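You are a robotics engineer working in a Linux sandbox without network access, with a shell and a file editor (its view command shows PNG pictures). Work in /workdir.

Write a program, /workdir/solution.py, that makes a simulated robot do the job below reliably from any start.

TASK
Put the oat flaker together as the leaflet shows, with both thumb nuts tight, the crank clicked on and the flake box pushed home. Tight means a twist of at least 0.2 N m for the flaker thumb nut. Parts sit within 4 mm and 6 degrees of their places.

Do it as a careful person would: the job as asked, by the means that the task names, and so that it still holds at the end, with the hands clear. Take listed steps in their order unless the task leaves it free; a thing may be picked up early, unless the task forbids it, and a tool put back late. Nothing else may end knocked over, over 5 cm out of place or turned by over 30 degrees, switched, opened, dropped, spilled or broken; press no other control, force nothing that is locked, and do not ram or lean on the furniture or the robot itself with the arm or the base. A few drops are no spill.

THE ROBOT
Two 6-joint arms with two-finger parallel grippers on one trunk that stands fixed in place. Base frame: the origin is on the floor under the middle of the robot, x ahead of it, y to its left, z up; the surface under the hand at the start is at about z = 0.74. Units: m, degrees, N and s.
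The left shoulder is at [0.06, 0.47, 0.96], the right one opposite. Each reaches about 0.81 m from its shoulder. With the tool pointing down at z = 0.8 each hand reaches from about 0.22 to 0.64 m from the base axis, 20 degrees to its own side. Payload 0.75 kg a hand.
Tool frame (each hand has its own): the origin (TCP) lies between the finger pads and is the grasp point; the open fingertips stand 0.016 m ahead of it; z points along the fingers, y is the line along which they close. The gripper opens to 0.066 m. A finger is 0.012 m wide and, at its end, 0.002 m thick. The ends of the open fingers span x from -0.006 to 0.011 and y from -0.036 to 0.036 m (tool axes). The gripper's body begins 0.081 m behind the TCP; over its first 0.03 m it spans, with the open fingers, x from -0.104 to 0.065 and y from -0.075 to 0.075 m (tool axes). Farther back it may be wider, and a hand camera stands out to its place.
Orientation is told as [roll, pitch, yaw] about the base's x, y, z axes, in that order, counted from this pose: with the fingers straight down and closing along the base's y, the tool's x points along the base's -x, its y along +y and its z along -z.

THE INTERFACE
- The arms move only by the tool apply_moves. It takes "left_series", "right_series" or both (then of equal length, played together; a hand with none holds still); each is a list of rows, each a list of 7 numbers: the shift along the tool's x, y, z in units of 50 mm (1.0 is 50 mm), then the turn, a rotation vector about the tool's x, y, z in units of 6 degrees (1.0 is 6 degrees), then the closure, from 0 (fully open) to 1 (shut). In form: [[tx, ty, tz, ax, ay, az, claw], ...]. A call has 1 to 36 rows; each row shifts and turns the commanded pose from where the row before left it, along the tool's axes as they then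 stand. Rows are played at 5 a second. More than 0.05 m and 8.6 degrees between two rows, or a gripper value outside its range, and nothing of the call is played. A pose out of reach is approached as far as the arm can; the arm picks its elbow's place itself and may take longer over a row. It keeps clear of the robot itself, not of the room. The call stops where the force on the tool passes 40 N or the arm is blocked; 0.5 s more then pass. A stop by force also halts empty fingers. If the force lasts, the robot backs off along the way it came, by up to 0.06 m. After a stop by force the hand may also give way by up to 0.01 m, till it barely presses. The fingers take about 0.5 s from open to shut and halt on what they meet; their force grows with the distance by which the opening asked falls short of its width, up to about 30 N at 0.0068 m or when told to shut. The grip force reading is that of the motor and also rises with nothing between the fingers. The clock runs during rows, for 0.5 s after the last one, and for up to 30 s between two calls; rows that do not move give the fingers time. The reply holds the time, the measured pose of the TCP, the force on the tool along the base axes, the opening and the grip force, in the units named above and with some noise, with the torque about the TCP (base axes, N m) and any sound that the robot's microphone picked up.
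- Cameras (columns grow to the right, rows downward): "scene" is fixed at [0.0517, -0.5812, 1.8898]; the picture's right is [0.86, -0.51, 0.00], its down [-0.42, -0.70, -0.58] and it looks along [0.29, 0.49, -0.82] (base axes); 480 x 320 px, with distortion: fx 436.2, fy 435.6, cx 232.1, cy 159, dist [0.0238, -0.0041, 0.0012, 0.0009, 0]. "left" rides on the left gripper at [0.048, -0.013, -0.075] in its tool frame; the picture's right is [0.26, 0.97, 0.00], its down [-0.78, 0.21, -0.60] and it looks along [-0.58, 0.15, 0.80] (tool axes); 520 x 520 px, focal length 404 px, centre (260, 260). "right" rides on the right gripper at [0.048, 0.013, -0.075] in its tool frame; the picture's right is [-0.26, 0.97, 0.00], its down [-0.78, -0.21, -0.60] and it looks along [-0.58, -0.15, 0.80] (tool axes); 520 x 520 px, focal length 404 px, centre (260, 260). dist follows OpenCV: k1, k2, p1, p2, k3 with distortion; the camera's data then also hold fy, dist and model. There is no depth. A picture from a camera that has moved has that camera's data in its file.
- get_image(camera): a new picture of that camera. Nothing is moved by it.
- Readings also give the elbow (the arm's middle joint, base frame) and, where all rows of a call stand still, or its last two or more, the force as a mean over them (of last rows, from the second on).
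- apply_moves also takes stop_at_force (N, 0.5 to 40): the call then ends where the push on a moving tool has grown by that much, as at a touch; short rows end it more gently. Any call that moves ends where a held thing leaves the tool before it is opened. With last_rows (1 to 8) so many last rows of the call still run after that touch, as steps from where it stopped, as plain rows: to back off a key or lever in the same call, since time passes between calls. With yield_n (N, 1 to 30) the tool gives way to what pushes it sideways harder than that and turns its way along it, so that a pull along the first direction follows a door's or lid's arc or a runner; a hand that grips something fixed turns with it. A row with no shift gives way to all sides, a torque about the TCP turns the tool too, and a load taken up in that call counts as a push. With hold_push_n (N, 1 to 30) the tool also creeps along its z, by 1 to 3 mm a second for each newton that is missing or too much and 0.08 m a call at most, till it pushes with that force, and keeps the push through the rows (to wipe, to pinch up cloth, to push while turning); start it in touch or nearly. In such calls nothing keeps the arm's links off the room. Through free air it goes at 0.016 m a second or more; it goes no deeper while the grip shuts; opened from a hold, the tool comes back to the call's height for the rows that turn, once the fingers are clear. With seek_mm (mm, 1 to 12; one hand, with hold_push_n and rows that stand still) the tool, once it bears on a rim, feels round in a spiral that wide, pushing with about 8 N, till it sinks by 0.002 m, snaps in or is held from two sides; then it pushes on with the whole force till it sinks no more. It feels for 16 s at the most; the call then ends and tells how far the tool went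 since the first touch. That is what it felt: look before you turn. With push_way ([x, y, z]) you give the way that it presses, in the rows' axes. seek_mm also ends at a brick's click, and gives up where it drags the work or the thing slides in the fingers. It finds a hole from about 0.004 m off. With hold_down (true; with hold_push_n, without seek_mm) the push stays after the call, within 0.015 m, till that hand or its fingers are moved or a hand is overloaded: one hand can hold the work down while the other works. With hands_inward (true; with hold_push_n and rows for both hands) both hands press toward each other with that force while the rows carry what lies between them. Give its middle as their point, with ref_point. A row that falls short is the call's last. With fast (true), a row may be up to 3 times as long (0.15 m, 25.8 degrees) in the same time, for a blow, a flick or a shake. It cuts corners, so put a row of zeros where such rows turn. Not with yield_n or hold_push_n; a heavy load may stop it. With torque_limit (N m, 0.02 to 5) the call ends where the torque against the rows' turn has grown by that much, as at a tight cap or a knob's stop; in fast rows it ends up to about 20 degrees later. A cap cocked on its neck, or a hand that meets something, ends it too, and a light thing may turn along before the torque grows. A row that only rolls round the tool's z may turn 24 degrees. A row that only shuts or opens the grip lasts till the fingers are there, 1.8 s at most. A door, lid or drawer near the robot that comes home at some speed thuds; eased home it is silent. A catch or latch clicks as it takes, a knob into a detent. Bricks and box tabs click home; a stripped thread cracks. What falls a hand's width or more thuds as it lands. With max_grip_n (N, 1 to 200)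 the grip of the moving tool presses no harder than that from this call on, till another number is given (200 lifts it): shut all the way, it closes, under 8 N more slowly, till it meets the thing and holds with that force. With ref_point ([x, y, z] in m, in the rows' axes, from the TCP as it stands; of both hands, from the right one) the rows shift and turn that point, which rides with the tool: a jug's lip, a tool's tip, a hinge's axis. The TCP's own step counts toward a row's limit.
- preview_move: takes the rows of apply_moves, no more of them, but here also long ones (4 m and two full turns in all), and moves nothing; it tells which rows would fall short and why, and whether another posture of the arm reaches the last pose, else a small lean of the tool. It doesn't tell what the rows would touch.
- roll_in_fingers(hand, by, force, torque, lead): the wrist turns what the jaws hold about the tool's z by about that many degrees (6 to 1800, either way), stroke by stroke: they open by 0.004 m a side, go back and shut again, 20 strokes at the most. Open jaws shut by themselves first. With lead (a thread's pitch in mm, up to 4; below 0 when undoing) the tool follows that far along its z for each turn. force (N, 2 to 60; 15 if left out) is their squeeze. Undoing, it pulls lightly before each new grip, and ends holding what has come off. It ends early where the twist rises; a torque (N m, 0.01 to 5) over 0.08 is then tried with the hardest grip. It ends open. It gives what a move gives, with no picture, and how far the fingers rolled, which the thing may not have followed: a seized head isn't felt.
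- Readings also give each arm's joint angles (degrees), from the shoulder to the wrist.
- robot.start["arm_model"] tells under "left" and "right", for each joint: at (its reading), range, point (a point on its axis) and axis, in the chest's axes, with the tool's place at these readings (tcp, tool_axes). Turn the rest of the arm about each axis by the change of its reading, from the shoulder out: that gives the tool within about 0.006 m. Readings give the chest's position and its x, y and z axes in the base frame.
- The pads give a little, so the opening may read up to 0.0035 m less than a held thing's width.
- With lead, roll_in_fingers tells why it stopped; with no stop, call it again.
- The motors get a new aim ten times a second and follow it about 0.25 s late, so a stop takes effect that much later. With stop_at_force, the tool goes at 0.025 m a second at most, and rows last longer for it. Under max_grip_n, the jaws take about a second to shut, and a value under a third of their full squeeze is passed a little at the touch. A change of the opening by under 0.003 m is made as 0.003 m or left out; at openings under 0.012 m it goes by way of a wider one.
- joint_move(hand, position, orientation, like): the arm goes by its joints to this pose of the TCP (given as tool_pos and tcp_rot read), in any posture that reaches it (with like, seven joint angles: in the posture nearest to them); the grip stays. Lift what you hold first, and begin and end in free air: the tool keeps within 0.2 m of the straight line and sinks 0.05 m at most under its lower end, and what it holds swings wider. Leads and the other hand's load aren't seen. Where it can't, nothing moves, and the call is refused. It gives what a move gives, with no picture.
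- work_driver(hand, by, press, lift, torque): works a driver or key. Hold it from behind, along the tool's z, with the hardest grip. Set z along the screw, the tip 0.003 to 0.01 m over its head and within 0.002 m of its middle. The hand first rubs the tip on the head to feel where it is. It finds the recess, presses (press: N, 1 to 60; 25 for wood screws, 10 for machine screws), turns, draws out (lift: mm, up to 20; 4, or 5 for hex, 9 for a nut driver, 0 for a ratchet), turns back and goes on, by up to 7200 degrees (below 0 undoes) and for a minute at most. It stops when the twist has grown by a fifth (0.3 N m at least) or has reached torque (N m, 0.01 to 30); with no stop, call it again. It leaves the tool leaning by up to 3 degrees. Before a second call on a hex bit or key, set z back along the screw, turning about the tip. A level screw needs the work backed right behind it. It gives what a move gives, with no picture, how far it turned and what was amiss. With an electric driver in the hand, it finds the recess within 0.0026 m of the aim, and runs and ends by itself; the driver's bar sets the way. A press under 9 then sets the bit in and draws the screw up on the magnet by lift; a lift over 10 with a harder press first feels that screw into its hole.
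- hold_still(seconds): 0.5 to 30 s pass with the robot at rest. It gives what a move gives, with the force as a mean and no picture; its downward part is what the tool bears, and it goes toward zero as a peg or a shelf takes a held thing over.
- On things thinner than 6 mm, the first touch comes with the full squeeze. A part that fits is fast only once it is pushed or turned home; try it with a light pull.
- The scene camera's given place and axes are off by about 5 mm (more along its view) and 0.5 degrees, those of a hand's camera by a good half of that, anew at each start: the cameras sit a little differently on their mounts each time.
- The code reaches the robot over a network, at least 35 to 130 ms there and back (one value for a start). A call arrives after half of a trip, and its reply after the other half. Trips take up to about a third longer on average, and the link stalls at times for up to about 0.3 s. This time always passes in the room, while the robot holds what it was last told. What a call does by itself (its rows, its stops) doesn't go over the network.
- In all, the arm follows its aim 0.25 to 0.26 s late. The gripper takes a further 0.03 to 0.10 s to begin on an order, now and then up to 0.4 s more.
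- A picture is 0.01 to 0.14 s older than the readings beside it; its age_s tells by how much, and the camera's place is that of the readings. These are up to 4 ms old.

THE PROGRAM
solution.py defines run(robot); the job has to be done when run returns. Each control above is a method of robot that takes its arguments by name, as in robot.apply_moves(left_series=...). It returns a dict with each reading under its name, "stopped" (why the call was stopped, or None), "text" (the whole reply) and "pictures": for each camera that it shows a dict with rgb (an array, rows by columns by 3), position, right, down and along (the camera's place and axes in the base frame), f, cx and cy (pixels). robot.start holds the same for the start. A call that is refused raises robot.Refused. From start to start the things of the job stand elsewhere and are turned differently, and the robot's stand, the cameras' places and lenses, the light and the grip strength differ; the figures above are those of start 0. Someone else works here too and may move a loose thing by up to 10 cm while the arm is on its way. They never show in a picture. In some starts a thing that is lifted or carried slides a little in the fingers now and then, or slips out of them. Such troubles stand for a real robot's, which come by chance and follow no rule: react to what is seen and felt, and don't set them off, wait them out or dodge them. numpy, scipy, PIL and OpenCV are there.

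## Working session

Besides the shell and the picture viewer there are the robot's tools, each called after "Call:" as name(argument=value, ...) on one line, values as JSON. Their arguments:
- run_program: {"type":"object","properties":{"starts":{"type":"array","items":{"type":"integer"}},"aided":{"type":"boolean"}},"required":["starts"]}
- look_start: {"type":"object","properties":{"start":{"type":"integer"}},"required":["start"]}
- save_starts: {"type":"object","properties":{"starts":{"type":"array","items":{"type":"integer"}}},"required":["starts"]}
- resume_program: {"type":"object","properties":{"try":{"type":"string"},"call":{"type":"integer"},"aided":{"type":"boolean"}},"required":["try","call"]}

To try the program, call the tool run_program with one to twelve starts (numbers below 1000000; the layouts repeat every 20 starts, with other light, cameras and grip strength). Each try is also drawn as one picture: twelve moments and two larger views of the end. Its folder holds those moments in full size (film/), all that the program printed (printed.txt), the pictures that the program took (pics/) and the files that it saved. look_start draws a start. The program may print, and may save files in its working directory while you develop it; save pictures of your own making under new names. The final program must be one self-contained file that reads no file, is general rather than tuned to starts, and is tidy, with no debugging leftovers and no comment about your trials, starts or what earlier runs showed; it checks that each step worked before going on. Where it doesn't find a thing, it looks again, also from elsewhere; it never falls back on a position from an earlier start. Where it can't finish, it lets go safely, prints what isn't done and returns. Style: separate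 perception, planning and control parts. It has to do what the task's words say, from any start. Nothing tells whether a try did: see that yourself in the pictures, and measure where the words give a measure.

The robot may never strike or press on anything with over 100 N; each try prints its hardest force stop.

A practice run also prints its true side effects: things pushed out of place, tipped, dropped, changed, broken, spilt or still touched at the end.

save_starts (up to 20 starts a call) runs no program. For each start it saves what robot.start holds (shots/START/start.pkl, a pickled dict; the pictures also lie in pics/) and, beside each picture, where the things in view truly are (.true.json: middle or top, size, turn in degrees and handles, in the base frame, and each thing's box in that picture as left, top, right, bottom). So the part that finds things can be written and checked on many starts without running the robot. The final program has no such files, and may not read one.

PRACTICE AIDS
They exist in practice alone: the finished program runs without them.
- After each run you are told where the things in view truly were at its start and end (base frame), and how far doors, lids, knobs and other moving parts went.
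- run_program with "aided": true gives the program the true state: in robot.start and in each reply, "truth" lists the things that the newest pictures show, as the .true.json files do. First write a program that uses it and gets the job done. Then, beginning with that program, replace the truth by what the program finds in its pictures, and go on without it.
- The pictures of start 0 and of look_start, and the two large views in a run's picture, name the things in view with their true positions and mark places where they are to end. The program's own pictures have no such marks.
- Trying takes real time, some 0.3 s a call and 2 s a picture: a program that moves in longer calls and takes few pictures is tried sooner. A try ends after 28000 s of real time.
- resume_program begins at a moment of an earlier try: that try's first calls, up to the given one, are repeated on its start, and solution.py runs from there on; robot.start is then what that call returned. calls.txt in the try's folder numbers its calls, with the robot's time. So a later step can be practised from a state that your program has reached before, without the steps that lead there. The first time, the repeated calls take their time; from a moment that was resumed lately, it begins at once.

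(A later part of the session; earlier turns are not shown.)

```bash
cd /workdir && cat src/0_header.py src/a_geometry.py src/b_shapes.py src/c_parts.py src/d_chain.py
```

```text
"""Puts the oat flaker together with two soft arms, guided by the hand cameras.

The parts are found by matching their shapes to the pictures. The same matching calibrates
the arms, measures how a part lies in the fingers and checks that it sits in its place.
"""

import copy
import itertools
from collections import namedtuple
from functools import cache, cached_property

import cv2
import numpy as np
from numpy.lib.stride_tricks import sliding_window_view
from scipy.optimize import least_squares
from scipy.spatial import ConvexHull
from scipy.spatial.transform import Rotation

# ======================================================================================
# Geometry
# ======================================================================================

MM = 0.001
EX, EY, EZ = np.eye(3)
TOOL_DOWN = np.diag([-1.0, 1.0, -1.0])


def unit(v):
    return np.asarray(v, float) / np.linalg.norm(v)


def turn(vector):
    """Rotation matrix of a rotation vector (radians)."""
    return cv2.Rodrigues(np.asarray(vector, float))[0]


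def turn_vector(matrix):
    return Rotation.from_matrix(matrix[:3, :3]).as_rotvec()


def about(axis, degrees):
    return turn(np.asarray(axis) * np.radians(degrees))


def pose(rotation=None, position=(0, 0, 0)):
    result = np.eye(4)
    if rotation is not None:
        result[:3, :3] = rotation
    result[:3, 3] = position
    return result


def inverse(a):
    return pose(a[:3, :3].T, -a[:3, :3].T @ a[:3, 3])


def carry(a, points):
    """Points given in the frame of pose a, told in a's parent frame."""
    return np.asarray(points, float) @ a[:3, :3].T + a[:3, 3]


def shifted(a, shift):
    return pose(a[:3, :3], a[:3, 3] + shift)


def nudged(a, step):
    """Pose a, shifted by step[:3] and turned about its own origin by step[3:] (parent's axes)."""
    return pose(turn(step[3:]) @ a[:3, :3], a[:3, 3] + step[:3])


def difference(a, b):
    """The step that nudges b to a."""
    return np.r_[a[:3, 3] - b[:3, 3], turn_vector(a[:3, :3] @ b[:3, :3].T)]


def flat_pose(x, y, z, yaw=0.0):
    return pose(about(EZ, yaw), (x, y, z))


def heading(v):
    return np.degrees(np.arctan2(v[1], v[0]))


def wrapped(angle, period=360.0):
    return (angle + period / 2) % period - period / 2


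def angle_between(a, b):
    return np.degrees(np.arccos(np.clip(unit(a) @ unit(b), -1, 1)))


def spread(shift_mm, turn_degrees):
    """Six standard deviations of a pose."""
    return np.r_[np.broadcast_to(shift_mm, 3) * MM, np.radians(np.broadcast_to(turn_degrees, 3))]


def leaning(yaw, tilt):
    """The tool's axes when tipped forward from pointing down and then turned about the vertical."""
    return about(EZ, yaw) @ about(EY, -tilt) @ TOOL_DOWN


def lever(arm):
    """Maps a small step of a body at one point to its step at a point that lies this far off."""
    result = np.eye(6)
    result[:3, 3:] = np.cross(arm, np.eye(3))
    return result


def firmness(deviations, axes=np.eye(3), pivot=(0, 0, 0)):
    """Inverse covariance of a pose, from six standard deviations along given axes at a point off its origin."""
    scaled = np.kron(np.eye(2), axes[:3, :3].T) @ lever(pivot) / deviations[:, None]
    return scaled.T @ scaled
# ======================================================================================
# Shapes: every thing is a union of convex solids, given in mm
# ======================================================================================

BACKGROUND, WOOD, WALNUT, GREEN, BRASS, BLACK, STEEL, HOLE, FINGER = range(9)


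def cuboid(x, y, z):
    return np.array(list(itertools.product(x, y, z)), float)


def slab(outline_xz, y):
    return np.array([(x, side, z) for x, z in outline_xz for side in y], float)


def lathe(axis, centre, profile, facets=24):
    """Round solid along a base axis; the profile lists (place along the axis, radius)."""
    angles = np.arange(facets) * 2 * np.pi / facets
    ring = np.c_[np.cos(angles), np.sin(angles)] * (1 + (np.pi / facets) ** 2 / 3)
    return np.vstack([np.insert(centre + radius * ring, axis, along, axis=1) for along, radius in profile])


def funnel_walls(low, high, wall):
    """The four walls of a rectangular duct between two levels (half x, half y, z)."""
    walls = []
    for axis, sign in itertools.product((0, 1), (-1, 1)):
        corners = []
        for (half_x, half_y, z), inset, end in itertools.product((low, high), (0, wall), (-1, 1)):
            signs = (sign, end) if axis == 0 else (end, sign)
            corners.append((signs[0] * (half_x - inset), signs[1] * (half_y - inset), z))
        walls.append(np.array(corners))
    return walls


def ball_around(points):
    middle = (points.min(0) + points.max(0)) / 2
    return middle, np.linalg.norm(points - middle, axis=1).max()


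class Shape:
    """Faces and edges of a list of (material, corner points) solids."""

    def __init__(self, solids, name=""):
        planes, materials, starts, edges, corners = [], [], [], [], []
        for material, points in solids:
            hull = ConvexHull(points * MM)
            alike = np.abs(hull.equations[:, None] - hull.equations[None]).max(2) < 1e-6
            firsts, face_of = np.unique(alike.argmax(1), return_inverse=True)
            for facet, neighbours in enumerate(hull.neighbors):
                for corner, other in enumerate(neighbours):
                    if other > facet and face_of[other] != face_of[facet]:
                        ends = np.delete(hull.simplices[facet], corner) + len(corners)
                        edges.append([*ends, face_of[facet] + len(planes), face_of[other] + len(planes)])
            starts.append(len(planes))
            planes.extend(hull.equations[firsts])
            materials.extend([material] * len(firsts))
            corners.extend(hull.points)
        self.planes, self.materials = np.array(planes), np.array(materials)
        self.edges, self.corners = np.array(edges), np.array(corners)
        self.solids = list(zip(starts, starts[1:] + [len(planes)]))
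        self.recipe, self.name = solids, name
        self.balls = [ball_around(points * MM) for _, points in solids]
        self.middle, self.radius = ball_around(self.corners)

    @cached_property
    def skin(self):
        """Points some millimetres apart along all edges."""
        points = np.vstack([np.linspace(a, b, 2 + int(np.linalg.norm(a - b) / 0.006))
                            for a, b in self.corners[self.edges[:, :2]]])
        return points[np.unique(np.round(points / 0.003), axis=0, return_index=True)[1]]

    def distance(self, points):
        """How far the nearest of the points stays outside, at the least."""
        points = points[np.linalg.norm(points - self.middle, axis=1) < self.radius + 0.03]
        heights = self.planes[:, :3] @ points.T + self.planes[:, 3:]
        return min(heights[first:last].max(0).min(initial=0.03) for first, last in self.solids)

    def cast(self, eye, rays):
        """Distance to the first face that each unit ray from the eye meets, and that face."""
        distance, face = np.full(len(rays), np.inf), np.zeros(len(rays), int)
        heights = self.planes[:, :3] @ eye + self.planes[:, 3]
        for (first, last), (middle, radius) in zip(self.solids, self.balls):
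            to_middle = middle - eye
            near = np.flatnonzero((rays @ to_middle) ** 2 > to_middle @ to_middle - radius ** 2)
            if not len(near):
                continue
            slopes = rays[near] @ self.planes[first:last, :3].T + 1e-12
            reach = -heights[first:last] / slopes
            entries = np.where(slopes < 0, reach, -np.inf)
            entry = entries.max(1)
            hit = (entry < np.where(slopes > 0, reach, np.inf).min(1)) & (entry > 0) & (entry < distance[near])
            distance[near[hit]] = entry[hit]
            face[near[hit]] = first + entries[hit].argmax(1)
        return distance, face

    def edge_samples(self, eye, spacing):
        """Edges (two corner numbers each) and places on them, a given view angle apart, that may show."""
        a, b, left, right = self.edges.T
        facing = self.planes[:, :3] @ eye + self.planes[:, 3] > 0
        sharp = (self.planes[left, :3] * self.planes[right, :3]).sum(1) < 0.9
        shows = (facing[left] != facing[right]) | (facing[left] & sharp)
        rays = self.corners - eye
        rays /= np.linalg.norm(rays, axis=1)[:, None]
        lengths = np.linalg.norm(rays[a] - rays[b], axis=1) * shows
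        ends = np.cumsum(lengths)
        places = np.arange(spacing / 2, ends[-1], spacing)
        edge = np.searchsorted(ends, places)
        return a[edge], b[edge], (ends[edge] - places) / lengths[edge]


def joined(bodies, name=""):
    """One shape made of several (shape, pose) bodies."""
    return Shape([(material, carry(place, points * MM) / MM)
                  for shape, place in bodies for material, points in shape.recipe], name)


def clearance(shape, place, bodies):
    """The least distance from a shape to other (shape, pose) bodies, up to 3 cm."""
    least = 0.03
    for other, where in bodies:
        between = inverse(where) @ place
        if np.linalg.norm(carry(between, shape.middle) - other.middle) < shape.radius + other.radius + least:
            least = min(least, other.distance(carry(between, shape.skin)),
                        shape.distance(carry(inverse(between), other.skin)))
    return least
def frame_solids():
    base = np.vstack([cuboid((-66, 66), (-80, 80), (1, 10.8)), cuboid((-64.8, 64.8), (-78.8, 78.8), (0, 12))])
    solids = [(GREEN, base), (WOOD, cuboid((44.3, 50), (-28, 28), (12, 68)))]
    middle_tooth = [(-11.2, 86), (-11.2, 97), (-9.7, 98.5), (9.7, 98.5), (11.2, 97), (11.2, 86)]
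    ledge = [(20, 86), (20, 97), (21.5, 98.5), (50, 98.5), (50, 86)]
    for side in (-1, 1):
        y = (28 * side, 46.1 * side)
        solids += [(WOOD, cuboid((-50, 50), y, (12, 86))), (WOOD, slab(middle_tooth, y)),
                   (STEEL, lathe(2, (-39 * side, 37 * side), [(123.2, 3), (154.5, 3)], 16))]
        for end in (-1, 1):
            solids += [(WOOD, slab([(end * x, z) for x, z in ledge], y)),
                       (WOOD, cuboid((23 * end, 50 * end), y, (98.5, 123.2)))]
    return solids


def roller_solids(axle_end):
    return [(STEEL, lathe(1, (0, 0), [(-25.1, 15), (25.1, 15)])),
            (STEEL, lathe(1, (0, 0), [(-axle_end, 3), (1 - axle_end, 4), (45, 4), (46, 3)], 16))]


def block_solids():
    solids = [(WALNUT, np.vstack([cuboid((-20.8, 20.8), (-9, 9), (4,)), cuboid((-22.3, 22.3), (-9, 9), (5.5, 28.5))]))]
    for side in (-1, 1):
        flange = [cuboid((-27.9, 27.9), (inner * side, 12.6 * side), z) for inner, z in ((11, (13.4,)), (9.5, (15, 28.5)))]
        solids += [(WALNUT, np.vstack(flange)), (WALNUT, cuboid((11.8 * side, 19.4 * side), (-9, 9), (0, 4)))]
    return solids


def cover_solids():
    solids = [(WOOD, cuboid((-50, 50), (-46, 46), (0, 7.9))), (HOLE, lathe(2, (0, 0), [(7, 12.9), (7.92, 12.9)]))]
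    solids += [(STEEL, wall) for wall in funnel_walls((20.2, 23.2, 7.9), (20.2, 23.2, 22), 3)]
    return solids + [(HOLE, lathe(2, (-39 * side, 37 * side), [(7, 3.7), (7.92, 3.7)], 16)) for side in (-1, 1)]


def nut_solids():
    return [(STEEL, lathe(2, (0, 0), [(0, 9), (15, 9)])), (STEEL, lathe(2, (0, 0), [(15, 13.2), (26, 13.2)])),
            (HOLE, lathe(2, (0, 0), [(25, 3.1), (26.02, 3.1)], 16))]


def hopper_solids():
    levels = [(14.9, 17.5, 0), (14.9, 17.5, 20.6), (44, 29, 58.3), (44, 29, 72)]
    return [(STEEL, wall) for low, high in zip(levels, levels[1:]) for wall in funnel_walls(low, high, 2.1)]


def crank_solids():
    return [(BRASS, lathe(1, (0, 0), [(0, 11), (-26, 11)])), (HOLE, lathe(1, (0, 0), [(0.02, 5.2), (-1, 5.2)], 16)),
            (BRASS, cuboid((-61.6, 0), (-19.2, -24.7), (-6.2, 6.2))),
            (WALNUT, lathe(1, (-55, 0), [(-24.5, 7.9), (-26.5, 9.7), (-29, 10.6), (-69.3, 10.6),
                                         (-71.8, 9.7), (-74, 7.9)]))]


def box_solids():
    solids = [(WOOD, wall) for wall in funnel_walls((48.7, 26.7, 0), (48.7, 26.7, 45), 3.7)]
    return solids + [(WOOD, cuboid((-45, 45), (-23, 23), (0, 3))), (WALNUT, cuboid((-54.3, -48.7), (-27, 27), (0, 52))),
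                     (WALNUT, lathe(0, (0, 27.7), [(-54.3, 5.7), (-71.5, 8.7)]))]


FULL_GAP = 0.066
PINCH, FINGERTIP = np.array([(2.7, 0, 8), (3.3, 0, 15.8)]) * MM


def finger_solids(gap):
    """Both fingers in the tool frame: a blade and a heel each."""
    blade = np.vstack([cuboid((-1.64, 8.28), (0.08, 1.88), (15.8,)), cuboid((-24.84, 21.53), (6.48, 30.7), (-50,))])
    heel = np.vstack([cuboid((-25, 22), (6.5, 30), (-50, -81)), cuboid((-31, 29), (8, 30), (-60, -72))])
    return [(FINGER, (points + (0, gap / MM / 2, 0)) * (1, side, 1)) for points in (blade, heel) for side in (-1, 1)]


def hand_solids(gap):
    """The fingers with their rail, the housing and the camera."""
    return finger_solids(gap) + [(FINGER, cuboid((-31, 31), (-75, 75), (-81, -200))),
                                 (FINGER, cuboid((-104, 0), (-35, 35), (-81, -160))),
                                 (FINGER, cuboid((30, 65), (-35, 35), (-68, -115)))]


# ======================================================================================
# The parts: how each can be held and where the leaflet puts it
# ======================================================================================

Grip = namedtuple("Grip", "tool width cost")
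Kind = namedtuple("Kind", "shape side twins grips rivals falls handholds", defaults=[(), (), ()])
Step = namedtuple("Step", "kind seat way free entry wait")


def grips(points, depth, width, yaws, tilts, spins=(0,), best_tilt=0, cost=0):
    """Tool poses in a part's frame that pinch a point of it (mm), so far ahead of the TCP."""
    found = []
    for point, yaw, tilt, spin in itertools.product(np.atleast_2d(points), yaws, tilts, spins):
        tool = pose(leaning(yaw, tilt), (point - leaning(yaw, tilt) @ (2.7, 0, depth)) * MM)
        found.append(Grip(pose(about(EY, spin)) @ tool, width * MM, cost + abs(tilt - best_tilt)))
    return found


def turns(axis, step):
    return [pose(about(axis, angle)) for angle in range(0, 360, step)]


SAME, REVERSED = turns(EZ, 180)
TILTS, ROUND, FROM_BELOW = range(-45, 46, 5), range(-180, 180, 5), range(90, 271, 5)
ROLLER_GRIPS = grips((0, 0, 40), -32.5, 30, (90, -90), range(-20, 21, 5), range(-30, 31, 10))
FRAME = Shape(frame_solids(), "frame")
TRUNK = Shape([(BLACK, cuboid((100, 178), (-700, 700), (700, 825)))], "trunk"), SAME
SHORT_SHAPE, LONG_SHAPE = Shape(roller_solids(46), "short roller"), Shape(roller_solids(76), "long roller")

SHORT_ROLLER = Kind(SHORT_SHAPE, "right", [a @ b for a in turns(EY, 5) for b in (SAME, REVERSED)], ROLLER_GRIPS,
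                    [(LONG_SHAPE, SAME), (LONG_SHAPE, REVERSED)])
LONG_ROLLER = Kind(LONG_SHAPE, "right", turns(EY, 5), ROLLER_GRIPS, [(SHORT_SHAPE, SAME), (LONG_SHAPE, REVERSED)])
BLOCK = Kind(Shape(block_solids(), "bearing block"), "left", (SAME, REVERSED),
             grips((0, 0, 22.5), 7, 25.2, (0, 180), TILTS) + grips((0, 0, 25), 11.5, 25.2, (0, 180), TILTS, cost=40),
             falls=[about(EX, angle) for angle in (75, 90, 180)] + [about(EY, angle) for angle in (58, 90)],
             handholds=grips((0, 0, 19), 10, 25.2, (0, 180), ROUND)
             + grips([(0, -11, 22), (0, 11, 22)], 9, 55.8, (90, -90), ROUND)
             + grips((-16.2, 0, 0), 10, 24.5, (90, -90), ROUND, spins=[90]))
COVER = Kind(Shape(cover_solids(), "cover"), "left", (SAME, REVERSED),
             grips((0, 0, 17), 10, 46.4, (0, 180), TILTS) + grips((0, 0, 17), 10, 40.4, (90, -90), TILTS))
NUT = Kind(Shape(nut_solids(), "thumb nut"), "right", turns(EZ, 15),
           grips((0, 0, 20.5), 8, 26, range(0, 360, 15), range(0, 31, 5)), falls=[about(EX, a) for a in (75, 90, 180)],
           handholds=grips((0, 0, 17), 8, 26, (90, -90), ROUND))
HOPPER = Kind(Shape(hopper_solids(), "hopper"), "left", (SAME, REVERSED),
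              grips((0, 0, 65), 7, 58, (0, 180), TILTS)
              + grips([(-43, 0, 66), (43, 0, 66)], 10, 2.1, (90, -90), TILTS, cost=35),
              falls=[about(EX, 79), about(EY, 63.5), about(EX, 180)],
              handholds=grips((0, 0, 62), 8, 58, (0, 180), ROUND)
              + grips((0, 0, 12), 8, 29.8, (90, -90), FROM_BELOW) + grips((0, 0, 12), 8, 35, (0, 180), FROM_BELOW))
CRANK = Kind(Shape(crank_solids(), "crank"), "right", turns(EY, 10),
             [grip for flip in (0, 180)
              for grip in grips((-23, -22, 0), 9, 5.5, (0, 180), range(flip - 25, flip + 26, 5), best_tilt=flip + 10)],
             falls=[about(EX, 180)])
BOX = Kind(Shape(box_solids(), "flake box"), "left", (SAME,),
           grips((-30, 0, 33), 2, 53.4, (0,), range(25, 61, 5), best_tilt=40), falls=[about(EX, 90), about(EX, -90)],
           handholds=grips((-49.6, 0, 44), 10, 9.3, (90, -90), TILTS) + grips((-10, 0, 33), 2, 53.4, (0, 180), TILTS))


def lies(kind, floor, fall=np.eye(3)):
    """The poses in which a part can rest on a floor, upright or fallen over, leaving out those that look alike."""
    alike = sum(fall[2] @ twin[:3, :3] @ fall[2] > 0.9999 for twin in kind.twins)
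    height = floor - (kind.shape.corners @ fall[2]).min()
    return [flat_pose(0, 0, height, yaw) @ pose(fall) for yaw in np.arange(6, 360 / alike, 12)]


def tumbles(kind, floor):
    """The poses of a part on a floor, for each side on which it may have landed."""
    return [lies(kind, floor, fall) for fall in (np.eye(3), *kind.falls)]


def skews(place, rise):
    """Poses of a part that is caught at a slant, so far above a place."""
    angles = np.radians((-20, -10, 0, 10, 20))
    return [nudged(place, np.r_[0, 0, rise, slants]) for slants in itertools.product(angles, repeat=3)]


def fitting(kind, seat, way, free, entry, wait):
    return Step(kind, pose(None, np.array(seat) * MM), unit(way), free * MM, entry * MM, np.array(wait) * MM)


# Seat in the frame, way in, how far before the seat a part may be let go and enters its fit, and where it waits.
LEAFLET = [
    fitting(SHORT_ROLLER, (15.6, 0, 91.5), -EZ, 4, 45, (0, 0, 68)),
    fitting(LONG_ROLLER, (-15.6, 0, 91.5), -EZ, 6, 45, (0, 0, 68)),
    fitting(BLOCK, (0, -37, 96), -EZ, 0, 24, (0, 0, 50)),
    fitting(BLOCK, (0, 37, 96), -EZ, 0, 24, (0, 0, 50)),
    fitting(COVER, (0, 0, 125), -EZ, 0, 30, (0, 0, 57)),
    fitting(NUT, (-39, 37, 133), -EZ, 7, 22, (0, 0, 50)),
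    fitting(NUT, (39, -37, 133), -EZ, 7, 22, (0, 0, 50)),
    fitting(HOPPER, (0, 0, 133), -EZ, 0, 14, (0, 0, 45)),
    fitting(CRANK, (-15.6, -56, 91.5), EY, 3, 22, (-20, -38, 40)),
    fitting(BOX, (-4.8, 0, 13), (1, 0, -0.06), 42, 95, (-120, 0, 55)),
]
# ======================================================================================
# Kinematics
# ======================================================================================

class Chain:
    """An arm of waist, shoulder, elbow and a roll-pitch-roll wrist. Angles are in radians."""

    MOVING = [0, 1, 3, 4, 5, 6]
    AXES = (EZ, EY, EY, EX, EY, EX)
    TOOL_AXES = np.array([-EZ, EY, EX]).T

    def __init__(self, model, chest):
        self.offsets = np.zeros(6)
        self.shoulder, elbow, wrist, tcp = np.array([*model["point"][1::2], model["tcp"]]) + chest
        self.lengths = np.linalg.norm([elbow - self.shoulder, wrist - elbow, tcp - wrist], axis=1)
        axes = Rotation.from_matrix(np.transpose(model["tool_axes"])).as_matrix()
        outward = unit((wrist - self.shoulder) * (1, 1, 0))
        upper, lower = (np.arctan2(-link[2], link @ outward) for link in (elbow - self.shoulder, wrist - elbow))
        joints = self.with_wrist(np.radians(heading(outward)), upper, lower - upper, axes, np.sign(model["at"][5]))
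        self.signs = np.sign((self.jacobian(joints, tcp)[3:].T * np.array(model["axis"])[self.MOVING]).sum(1))
        self.modelled = joints
        self.zero = joints - self.signs * np.radians(model["at"])[self.MOVING]
        self.low, self.high = np.sort([self.from_readings(ends) for ends in np.transpose(model["range"])], axis=0)

    def corrected(self, errors):
        """The same arm with six joint offsets and a shift of its base."""
        chain = copy.copy(self)
        chain.offsets, chain.shoulder = errors[:6], self.shoulder + errors[6:]
        return chain

    def from_readings(self, degrees):
        return self.zero + self.signs * np.radians(degrees)[self.MOVING]

    def to_readings(self, joints):
        return np.insert(np.degrees((joints - self.zero) * self.signs), 2, 0.0).tolist()

    def links(self, joints):
        """The frame that follows each joint, and last the tool's."""
        rotation, position, frames = np.eye(3), self.shoulder, []
        upper_arm, forearm, hand = self.lengths
        for axis, angle, length in zip(self.AXES, joints + self.offsets, (0, upper_arm, forearm, 0, 0, hand)):
            rotation = rotation @ turn(axis * angle)
            frames.append(pose(rotation, position))
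            position = position + rotation[:, 0] * length
        return frames + [pose(rotation @ self.TOOL_AXES, position)]

    def tool(self, joints):
        return self.links(joints)[-1]

    def jacobian(self, joints, point):
        frames = np.array(self.links(joints)[:6])
        axes = np.einsum("nij,nj->ni", frames[:, :3, :3], self.AXES)
        return np.c_[np.cross(axes, point - frames[:, :3, 3]), axes].T

    def solve(self, tool, bend=1):
        """Joints for a tool pose, with the wrist bent down (1) or up (-1); None if out of reach."""
        upper_arm, forearm, hand = self.lengths
        x, y, z = tool[:3, 3] - hand * tool[:3, 2] - self.shoulder
        cosine = (x * x + y * y + z * z - upper_arm ** 2 - forearm ** 2) / (2 * upper_arm * forearm)
        if abs(cosine) >= 1:
            return None
        waist, elbow = np.arctan2(y, x), np.arccos(cosine)
        shoulder = np.arctan2(-z, np.hypot(x, y)) - np.arctan2(forearm * np.sin(elbow), upper_arm + forearm * cosine)
        return self.with_wrist(waist, shoulder, elbow, tool, bend) - self.offsets

    def with_wrist(self, waist, shoulder, elbow, tool, bend):
        wrist = (turn(EZ * waist) @ turn(EY * (shoulder + elbow))).T @ tool[:3, :3] @ self.TOOL_AXES.T
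        return np.array([waist, shoulder, elbow, np.arctan2(bend * wrist[1, 0], -bend * wrist[2, 0]),
                         bend * np.arccos(np.clip(wrist[0, 0], -1, 1)),
                         np.arctan2(bend * wrist[0, 1], bend * wrist[0, 2])])

    def beside(self, joints, near):
        """The joints with the wrist unwound toward some others, as far as its stops allow."""
        step = joints - near
        step[3], spin = (np.array([step[3], step[3] + step[5]]) + np.pi) % (2 * np.pi) - np.pi
        step[5] = spin - step[3]
        return np.clip(near + step, self.low + np.radians(1), self.high - np.radians(1))

    def leverage(self, joints):
        """How far out from the shoulder the weight of the arm and its load hangs."""
        return np.mean([np.linalg.norm(link[:2, 3] - self.shoulder[:2]) for link in self.links(joints)[2::2]])

    def drawn_in(self, tool, elbow=22):
        """The pose, moved level as far as it takes to keep the elbow bent by so many degrees, but not folded up."""
        upper_arm, forearm, hand = self.lengths
        x, y, z = tool[:3, 3] - hand * tool[:3, 2] - self.shoulder
        room = upper_arm ** 2 + forearm ** 2 + 2 * upper_arm * forearm * np.cos(np.radians(elbow)) - z * z
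        radius = np.hypot(x, y)
        return shifted(tool, np.array([x, y, 0]) * (np.clip(radius, 0.1, np.sqrt(max(room, 0.01))) / radius - 1))

    def polished(self, joints, tool):
        """Coarsely read joints, made to agree with a finely read tool pose."""
        weights = 1 / spread(0.1, 0.03)
        motion = self.jacobian(joints, tool[:3, 3]) * weights[:, None]
        miss = difference(tool, self.tool(joints)) * weights
        return joints + np.linalg.solve(motion.T @ motion + np.eye(6) / np.radians(1) ** 2, motion.T @ miss)

    def margin(self, joints):
        """Degrees left before a stop, a straight or folded elbow, or a wrist that is straight or bent up and aside."""
        if joints is None:
            return -np.inf
        _, _, elbow, roll, pitch, _ = np.degrees(joints)
        room = np.degrees(np.minimum(joints - self.low, self.high - joints)).min()
        return min(room, (elbow - 20) / 2, 162 - elbow, abs(pitch) - 10, 100 - abs(roll) if pitch < 0 else room)
```

```bash
cd /workdir && cat src/e_perception.py
```

```text
# ======================================================================================
# Perception
# ======================================================================================

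# Material, share of a picture, and mean and spread of its tones, counted from the fingers' black.
PALETTE = [
    (BACKGROUND, 8, (-0.07, 0.22, 1.40), (0.020, 0.035, 0.35)),
    (BACKGROUND, 8, (0.01, 0.26, 1.40), (0.016, 0.030, 0.35)),
    (BACKGROUND, 1, (0.00, 0.25, 1.00), (0.200, 0.300, 0.80)),
    (WOOD, 3, (0.06, 0.46, 1.05), (0.024, 0.065, 0.45)),
    (WALNUT, 2, (0.19, 0.23, 0.55), (0.035, 0.055, 0.40)),
    (GREEN, 3, (-0.23, 0.16, 0.43), (0.070, 0.040, 0.35)),
    (BRASS, 2, (-0.20, 1.10, 0.90), (0.080, 0.200, 0.35)),
    (BLACK, 2, (0.01, -0.02, 0.15), (0.025, 0.055, 0.28)),
    (STEEL, 2, (0.02, 0.12, 0.90), (0.020, 0.090, 0.35)),
]
TELLING = (WOOD, WALNUT, GREEN, BRASS, BLACK)
DIRECTIONS = 8
SEARCH_BORDER = 90
SHAPE_ERROR = 0.25 * MM

Outline = namedtuple("Outline", "points pixels normals weights sides")
Sighting = namedtuple("Sighting", "place firmness quality support")


def tones(rgb):
    """Redness (which shadows leave alone), yellowness and brightness."""
    red, green, blue = np.moveaxis(np.log(cv2.GaussianBlur(rgb.astype(np.float32), (0, 0), 1) + 8), -1, 0)
    return np.dstack([red - 1.47 * green + 0.47 * blue, 1.15 * green - blue, green])


def sample(image, pixels, how=cv2.INTER_LINEAR):
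    return cv2.remap(image, pixels.astype(np.float32), None, how)


class Picture:
    """A hand camera's picture, prepared for matching shapes to it."""

    def __init__(self, shot, camera, black, fingers=None):
        self.camera, self.fingers = camera, [fingers] if fingers else []
        self.shot, self.rgb, self.black = shot, shot["rgb"], black
        self.focal, self.centre = shot["f"], np.array([shot["cx"], shot["cy"]]) - 0.5
        self.size = np.array(self.rgb.shape[1::-1])
        self.hidden = self.silhouette(self.fingers)
        self.clear = 1.0 - cv2.dilate(self.hidden, np.ones((9, 9))).astype(np.float32)
        red, green, blue = np.moveaxis(cv2.GaussianBlur(self.rgb.astype(np.float32), (0, 0), 0.7), -1, 0)
        channels = np.dstack([(red + green + blue) / 3, 2 * (red - green), 1.5 * (green - blue)])
        self.slopes = cv2.Sobel(channels, -1, 1, 0) / 8, cv2.Sobel(channels, -1, 0, 1) / 8
        self.level = channels[..., 0] + 12

    @cached_property
    def likeness(self):
        """For each material, how likely each pixel is to show it."""
        colours = tones(self.rgb) - np.float32(self.black)
        odds = np.zeros((FINGER + 1, *self.level.shape), np.float32)
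        for material, share, mean, deviation in PALETTE:
            scaled = (colours - np.float32(mean)) / np.float32(deviation)
            odds[material] += share / np.prod(deviation) * (1 + np.einsum("ijk,ijk->ij", scaled, scaled) / 5) ** -4
        return odds / odds.sum(0)

    @cached_property
    def evidence(self):
        """Half-size maps for searching: edges by direction, then materials; zero where nothing shows."""
        maps = []
        for angle in np.arange(DIRECTIONS) * np.pi / DIRECTIONS:
            slope = cv2.addWeighted(self.slopes[0], np.cos(angle), self.slopes[1], np.sin(angle), 0)
            maps.append(np.sqrt(np.einsum("ijk,ijk->ij", slope, slope)) / self.level)
        edges = np.maximum(0, maps - 2 * np.roll(maps, DIRECTIONS // 2, axis=0)) ** 2
        maps = [cv2.dilate(edge / (edge + 0.04 ** 2), np.ones((4, 4))) - 0.3 for edge in edges]
        maps += list(self.likeness - 0.4)
        return np.pad([cv2.pyrDown(one * self.clear) for one in maps], [(0, 0)] + [(SEARCH_BORDER,) * 2] * 2)

    def pixels(self, points):
        local = carry(inverse(self.camera), points)
        return local[..., :2] / np.maximum(local[..., 2:], 0.003) * self.focal + self.centre

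    def rays(self, pixels):
        return np.insert((pixels - self.centre) / self.focal, 2, 1, axis=-1) @ self.camera[:3, :3].T

    def on_level(self, pixels, height):
        """The points at a given height that show at these pixels."""
        rays = self.rays(pixels)
        return self.camera[:3, 3] + rays * (height - self.camera[2, 3]) / np.minimum(rays[..., 2:], -1e-3)

    def silhouette(self, bodies):
        mask = np.zeros(self.rgb.shape[:2], np.uint8)
        for shape, place in bodies:
            for _, points in shape.recipe:
                points = carry(place, points * MM)
                if carry(inverse(self.camera), points)[:, 2].min() > 0.003:
                    cv2.fillConvexPoly(mask, cv2.convexHull(np.round(self.pixels(points)).astype(np.int32)), 1)
        return mask

    def first_hits(self, rays, bodies):
        """How far each ray goes till it meets one of the bodies, and the material and facing there."""
        depths, materials, facings = np.full(len(rays), 9.0), np.zeros(len(rays), int), np.zeros_like(rays)
        for shape, place in bodies:
            distance, face = shape.cast(carry(inverse(place), self.camera[:3, 3]), rays @ place[:3, :3])
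            nearer = distance < depths
            depths[nearer], materials[nearer] = distance[nearer], shape.materials[face[nearer]]
            facings[nearer] = shape.planes[face[nearer], :3] @ place[:3, :3].T
        return depths, materials, facings

    def outline(self, shape, place, others=(), spacing=4):
        """Points on those edges of a shape that should show, and the materials on both sides of each."""
        eye = self.camera[:3, 3]
        a, b, share = shape.edge_samples(carry(inverse(place), eye), spacing / self.focal)
        points = shape.corners[a] * share[:, None] + shape.corners[b] * (1 - share[:, None])
        rays = carry(place, points) - eye
        ranges = np.linalg.norm(rays, axis=1)
        across = np.cross(rays, (shape.corners[a] - shape.corners[b]) @ place[:3, :3].T)
        across /= np.linalg.norm(across, axis=1)[:, None]
        rays = np.vstack([rays / ranges[:, None] + across * side / self.focal for side in (-0.7, 0.7, 0)])
        depths, materials, facings = self.first_hits(rays, [(shape, place), *others])
        depths, materials, facings = depths.reshape(3, -1), materials.reshape(3, -1), facings.reshape(3, -1, 3)
        weights = np.select([materials[0] != materials[1], (facings[0] * facings[1]).sum(1) < 0.9,
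                             np.abs(depths[0] - depths[1]) > 0.004], [1.0, 0.6, 0.3], 0.0)
        normals = across @ self.camera[:3, :2]
        normals /= np.linalg.norm(normals, axis=1)[:, None]
        shows = (weights > 0) & (depths[2] > ranges - 0.3 * MM)
        return Outline(points[shows], self.pixels(carry(place, points[shows])), normals[shows], weights[shows],
                       materials[:2, shows].T)

    def usable(self, outline):
        """The part of an outline that lies in the picture and off the fingers' own edges."""
        inside = ((outline.pixels > 5) & (outline.pixels < self.size - 6)).all(1)
        column, row = np.round(outline.pixels[inside]).astype(int).T
        rim = cv2.morphologyEx(self.hidden, cv2.MORPH_GRADIENT, np.ones((7, 7)))
        return Outline(*(field[inside][rim[row, column] == 0] for field in outline))

    def crossings(self, outline, reach):
        """Offsets (pixels) along each normal of an outline, and how much each looks like that edge."""
        steps = np.arange(-reach - 2.5, reach + 2.51, 0.5)
        normals = outline.normals[:, None].astype(np.float32)
        tangents = normals[..., ::-1] * np.float32((1, -1))
        lines = outline.pixels[:, None] + normals * steps[:, None]
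        right, down = (sum(sample(slope, lines + tangents * aside, cv2.INTER_CUBIC) for aside in (-1.5, 0, 1.5)) / 3
                       for slope in self.slopes)
        across, along = (np.linalg.norm(right * way[..., :1] + down * way[..., 1:], axis=2)
                         for way in (normals, tangents))
        before, middle, after = across[:, 4:-6], across[:, 5:-5], across[:, 6:-4]
        contrast = (np.maximum(0, across - 2 * along) / (sample(self.level, lines) + 1))[:, 5:-5] ** 2
        strength = (middle > before) * (middle >= after) * contrast / (contrast + 0.025 ** 2)
        plain = ~np.isin(outline.sides, (STEEL, HOLE, FINGER)).any(1)
        for material in np.intersect1d(outline.sides, TELLING):
            likeness = sample(self.likeness[material], lines)
            for side, seen in enumerate((likeness[:, :-10], likeness[:, 10:])):
                here, there = outline.sides[:, side] == material, outline.sides[:, 1 - side] == material
                strength[here] *= np.minimum(1, 0.25 + 1.5 * seen[here])
                strength[there & ~here & plain] *= np.minimum(1, 1.75 - 1.5 * seen[there & ~here & plain])
        return steps[5:-5] + np.clip((before - after) / (4 * (before + after - 2 * middle) - 1e-9), -1, 1), strength

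    def sensitivity(self, points, normals, place):
        """How far points of a shape move along their normals (pixels) as its pose is nudged."""
        arms = points @ place[:3, :3].T
        local = carry(inverse(self.camera), arms + place[:3, 3])
        pull = np.c_[normals, -(normals * local[:, :2]).sum(1) / local[:, 2]] * self.focal / local[:, 2:]
        pull = pull @ self.camera[:3, :3].T
        return np.c_[pull, np.cross(arms, pull)]

    def slide(self, shape, place, prior, others, reach):
        """Slides a shape's outline over the picture; gives the best score and the pose that goes with it."""
        outline = self.outline(shape, place, others, 6)
        radius = int(min(reach, SEARCH_BORDER - 2) / 2)
        direction = np.round(np.arctan2(*outline.normals.T[::-1]) / np.pi * DIRECTIONS).astype(int) % DIRECTIONS
        probes = [(direction, outline.pixels, outline.weights)]
        border = outline.sides[:, 0] != outline.sides[:, 1]
        for materials, way in zip(outline.sides.T, (-4, 4)):
            weights = np.isin(materials, TELLING) * 0.5 + (materials == STEEL) * 0.3
            probes += [(DIRECTIONS + materials, outline.pixels + way * outline.normals, weights * outline.weights),
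                       (DIRECTIONS + materials, outline.pixels - way * outline.normals, -weights * border)]
        channels, pixels, weights = (np.concatenate(field) for field in zip(*probes))
        windows = sliding_window_view(self.evidence, (2 * radius + 1,) * 2, axis=(1, 2))
        corners = np.round(pixels / 2).astype(int) + SEARCH_BORDER - radius
        used = (weights != 0) & ((corners >= 0) & (corners < windows.shape[2:0:-1])).all(1)
        if not used.any():
            return 0.0, place
        scores = np.tensordot(np.float32(weights[used]), windows[channels[used], corners[used, 1], corners[used, 0]], 1)
        row, column = np.unravel_index(scores.argmax(), scores.shape)
        motion = self.sensitivity(np.tile(outline.points.mean(0), (2, 1)), np.eye(2), place)[:, :3]
        shift = np.linalg.solve(motion.T @ motion + prior[:3, :3] / 100, motion.T @ [column - radius, row - radius] * 2)
        return scores.max(), shifted(place, shift)

    def fit(self, shape, place, guess, prior, others=(), widths=(4, 2.5, 1.5, 1), creases=True):
        """Draws a shape from a pose onto the picture's edges; the prior ties it to the guess."""
        for width in widths:
            outline = self.usable(self.outline(shape, place, [*others, *self.fingers]))
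            if not creases:
                outline = Outline(*(field[outline.weights == 1] for field in outline))
            if len(outline.points) < 10:
                return Sighting(place, np.zeros((6, 6)), 0.0, 0.0)
            ranges = np.linalg.norm(carry(place, outline.points) - self.camera[:3, 3], axis=1)
            slack = np.hypot(width, SHAPE_ERROR * self.focal / np.maximum(ranges, 0.04))
            offsets, strengths = self.crossings(outline, np.ceil(3 * slack.max()))
            for _ in range(5):
                moved = ((self.pixels(carry(place, outline.points)) - outline.pixels) * outline.normals).sum(1)
                gaps = offsets - moved[:, None]
                matches = strengths * np.exp(-0.5 * (gaps / slack[:, None]) ** 2)
                total = matches.sum(1) + 1e-9
                motion = self.sensitivity(outline.points, outline.normals, place)
                weighted = motion.T * outline.weights * total / (total + 0.15) / (2 * slack) ** 2
                pull = weighted @ ((matches * gaps).sum(1) / total) + prior @ difference(guess, place)
                place = nudged(place, np.linalg.solve(weighted @ motion + prior, pull))
        support = matches.max(1) @ outline.weights ** 2
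        return Sighting(place, weighted @ motion, support / (outline.weights ** 2).sum(), support)

    def track(self, shape, guess, prior, others=()):
        """The best match of a shape near where it is thought to be."""
        doubt = np.sqrt(np.linalg.eigvalsh(np.linalg.inv(prior)[:3, :3]).max())
        reach = 2.5 * doubt * self.focal / np.linalg.norm(carry(guess, shape.middle) - self.camera[:3, 3])
        _, slid = self.slide(shape, guess, prior, others, reach)
        return max(self.fit(shape, guess, guess, prior, others, (2.5, 1.5, 1)),
                   self.fit(shape, slid, guess, prior, others, (5, 3.5, 2.5, 1.5, 1)), key=merit)

    def patches(self, shape, height, allowed, count=5):
        """Points at the given height where a shape's colours stand out from what lies around."""
        materials = np.intersect1d(shape.materials, TELLING)
        weight = (self.likeness[materials if len(materials) else [STEEL, BLACK]].sum(0) * self.clear)[::4, ::4]
        grid = np.dstack(np.meshgrid(np.arange(0, self.size[0], 4), np.arange(0, self.size[1], 4)))
        points = self.on_level(grid, height)
        radius = shape.radius * self.focal / np.linalg.norm(self.on_level(self.centre, height) - self.camera[:3, 3])
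        near, far = (cv2.GaussianBlur(weight, (0, 0), radius / part) for part in (10, 4))
        weight = (near - far) * allowed(points)
        found = []
        while len(found) < count and weight.max() > 0.03:
            found.append(points[np.unravel_index(weight.argmax(), weight.shape)])
            weight[np.linalg.norm(points - found[-1], axis=2) < 0.8 * shape.radius] = 0
        return found

    def search(self, shape, spots, lies, prior, others=()):
        """Matches of a shape that lies in one of the given ways near one of some spots, the best first."""
        found = []
        for spot in spots:
            reach = 0.8 * shape.radius * self.focal / np.linalg.norm(spot - self.camera[:3, 3])
            guesses = [shifted(lie, (spot - carry(lie, shape.middle)) * (1, 1, 0)) for lie in lies]
            found += sorted((self.slide(shape, guess, prior, others, reach) for guess in guesses),
                            key=lambda match: -match[0])[:2]
        best = [place for score, place in sorted(found, key=lambda match: -match[0])[:6] if score > 0]
        return sorted((self.fit(shape, place, place, prior, others, (6, 4, 2.5, 1.5, 1)) for place in best),
                      key=merit, reverse=True)

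    def shown_share(self, shape, place, others=()):
        """The share of a shape's edges that this picture should show."""
        shown = self.usable(self.outline(shape, place, [*others, *self.fingers]))
        return shown.weights.sum() / max(1, self.outline(shape, place).weights.sum())

    def colour_lead(self, shape, place, others):
        """How much better the colours where a shape should show suit it than they suit what lies behind it."""
        rows, columns = 4 * np.array(np.nonzero((self.silhouette([(shape, place)]) * self.clear)[::4, ::4]))
        rays = self.rays(np.c_[columns, rows])
        own, behind = (self.first_hits(rays, bodies)[1] for bodies in ([(shape, place), *others], others))
        telling = (own != behind) & (np.isin(own, TELLING) | np.isin(behind, TELLING))
        lead = self.likeness[own, rows, columns] - self.likeness[behind, rows, columns]
        return lead[telling].sum() / (telling.sum() + 10)

    def convinces(self, kind, sighting, prior, others=()):
        """Whether a match is good, shows most of the part and beats the parts that look like it."""
        if sighting.quality < 0.45 or sighting.support < 0.35 * (self.outline(kind.shape, sighting.place).weights ** 2).sum():
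            return False
        rivals = [self.fit(shape, sighting.place @ flip, sighting.place @ flip, prior, others, (1.5, 1))
                  for shape, flip in kind.rivals]
        return all(merit(sighting) > merit(rival) + 1.5 for rival in rivals)


def merit(sighting):
    """Edge points that were found, less a share of those that were looked for."""
    return sighting.support * (1 - 0.3 / max(sighting.quality, 0.01))


def doubt_of(sighting):
    return np.linalg.inv(sighting.firmness + firmness(spread(100, 20)))


def joint_step(pairs, believed, prior):
    """How a part stands off its believed pose on a base, from sightings of the two by one or more cameras."""
    total, pull = prior.copy(), np.zeros(6)
    for part, base in pairs:
        reach = lever(part.place[:3, 3] - base.place[:3, 3])
        weight = np.linalg.inv(doubt_of(part) + reach @ doubt_of(base) @ reach.T + np.diag(spread(0.2, 0.2) ** 2))
        total += weight
        pull += weight @ difference(part.place, base.place @ believed)
        print('    cam', difference(part.place, base.place @ believed) / spread(1, 1), 'sd', np.round(np.sqrt(np.diag(np.linalg.inv(weight))) / spread(1, 1), 1))  #DBG
    return np.linalg.solve(total, pull)


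def camera_pose(shot):
    axes = Rotation.from_matrix(np.transpose([shot["right"], shot["down"], shot["along"]])).as_matrix()
    return pose(axes, shot["position"])


class Eye:
    """A hand camera: where it sits on the tool and how it renders black."""

    def __init__(self, shot, read_tool):
        self.given_mount = self.mount = inverse(read_tool) @ camera_pose(shot)
        self.black = None
        self.black = np.median(tones(shot["rgb"])[self.picture(shot, np.eye(4), FULL_GAP).hidden > 0], axis=0)

    def read_tool(self, shot):
        return camera_pose(shot) @ inverse(self.given_mount)

    def picture(self, shot, tool, gap):
        return Picture(shot, tool @ self.mount, self.black, (Shape(finger_solids(gap)), tool))

    def find_mount(self, shots, gap):
        """Finds the camera's true place on the tool from the fingers' edges in some pictures."""
        blades = Shape([(BLACK, points) for _, points in finger_solids(gap)[:2]])
        prior, errors = firmness(spread(3, 0.25)), []
        for shot in shots:
            picture = Picture(shot, self.given_mount, self.black)
            _, slid = picture.slide(blades, np.eye(4), prior, (), 40)
            found = picture.fit(blades, slid, np.eye(4), prior, widths=(10, 7, 5, 3, 2, 1.5, 1, 1), creases=False)
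            errors.append(difference(found.place, np.eye(4)))
        print('mount', np.round(np.median(errors, 0) / spread(1, 1), 2), np.round(np.std(errors, 0) / spread(1, 1), 2))  #DBG
        self.mount = inverse(nudged(np.eye(4), np.median(errors, axis=0))) @ self.given_mount


Reading = namedtuple("Reading", "arm joints camera sighting stand")
ARM_ERRORS = np.r_[np.radians((0.7, 1, 1, 3, 3, 3)), 0.01, 0.003, 0.002]


def calibrate(arms, readings, table_height):
    """The arms' true kinematics and the frame's pose at each of its stands, from sightings of the frame."""
    stands = {reading.stand: reading.sighting.place for reading in readings}
    weights = []
    for reading in readings:
        steadiness = firmness(spread(0.7, 0.15), pivot=reading.camera[:3, 3] - reading.sighting.place[:3, 3])
        doubt = doubt_of(reading.sighting) + np.linalg.inv(steadiness)
        weights.append(np.linalg.inv(np.linalg.cholesky(doubt)))

    def unpack(values):
        places = {stand: flat_pose(x, y, values[18], np.degrees(yaw))
                  for stand, (x, y, yaw) in zip(stands, values[19:].reshape(-1, 3))}
        return {arm: arm.read.corrected(errors) for arm, errors in zip(arms, values[:18].reshape(2, 9))}, places

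    def misses(values):
        chains, places = unpack(values)
        result = [values[:18] / np.tile(ARM_ERRORS, 2), [(values[18] - table_height) / 0.002]]
        for (arm, joints, camera, sighting, stand), weight in zip(readings, weights):
            seen = chains[arm].tool(joints) @ arm.eye.mount @ inverse(camera) @ sighting.place
            result.append(weight @ difference(seen, places[stand]))
        return np.concatenate(result)

    first = [(*place[:2, 3], np.radians(heading(place[:, 0]))) for place in stands.values()]
    solution = least_squares(misses, np.r_[np.zeros(18), table_height, np.ravel(first)], loss="soft_l1", f_scale=2)
    if len(readings) == 15: print('calib', np.round(solution.x[:18] / np.tile(np.r_[[np.radians(1)] * 6, [MM] * 3], 2), 1), np.round(solution.x[18:] * 1000), np.round(np.linalg.norm(solution.fun[19:].reshape(-1, 6), axis=1), 1))  #DBG
    return unpack(solution.x)


class TableMap:
    """Which cells of the table top are bare, by their colour in pictures from known places."""

    CELL, CORNER, CELLS = 0.004, np.array([0.1, -0.7]), (175, 350)

    def __init__(self, pictures, frame_shape, frame):
        cells = np.moveaxis(np.indices(self.CELLS), 0, -1) * self.CELL + self.CORNER
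        points = np.insert(cells, 2, frame[2, 3], axis=2)
        colours, seen = [], []
        for picture in pictures:
            pixels = picture.pixels(points)
            behind_frame = cv2.dilate(picture.silhouette([(frame_shape, frame)]), np.ones((9, 9)))
            colours.append(sample(cv2.GaussianBlur(tones(picture.rgb), (0, 0), 1.5), pixels) - picture.black)
            seen.append(sample(picture.clear * (1 - behind_frame), pixels) > 0.99)
        colours, seen = np.array(colours), np.array(seen)
        around = (np.abs(carry(inverse(frame), points)[..., :2]) < (0.11, 0.1)).all(2)
        alike = (np.abs(colours - np.median(colours[seen & around], axis=0)) < (0.045, 0.15, 1.3)).all(3)
        self.bare = cv2.medianBlur(np.uint8(2 * (alike & seen).sum(0) > seen.sum(0)), 5) > 0

    def is_bare(self, points):
        cells = np.clip(np.round((points[:, :2] - self.CORNER) / self.CELL).astype(int), 0, np.array(self.CELLS) - 1)
        return self.bare[tuple(cells.T)]
```

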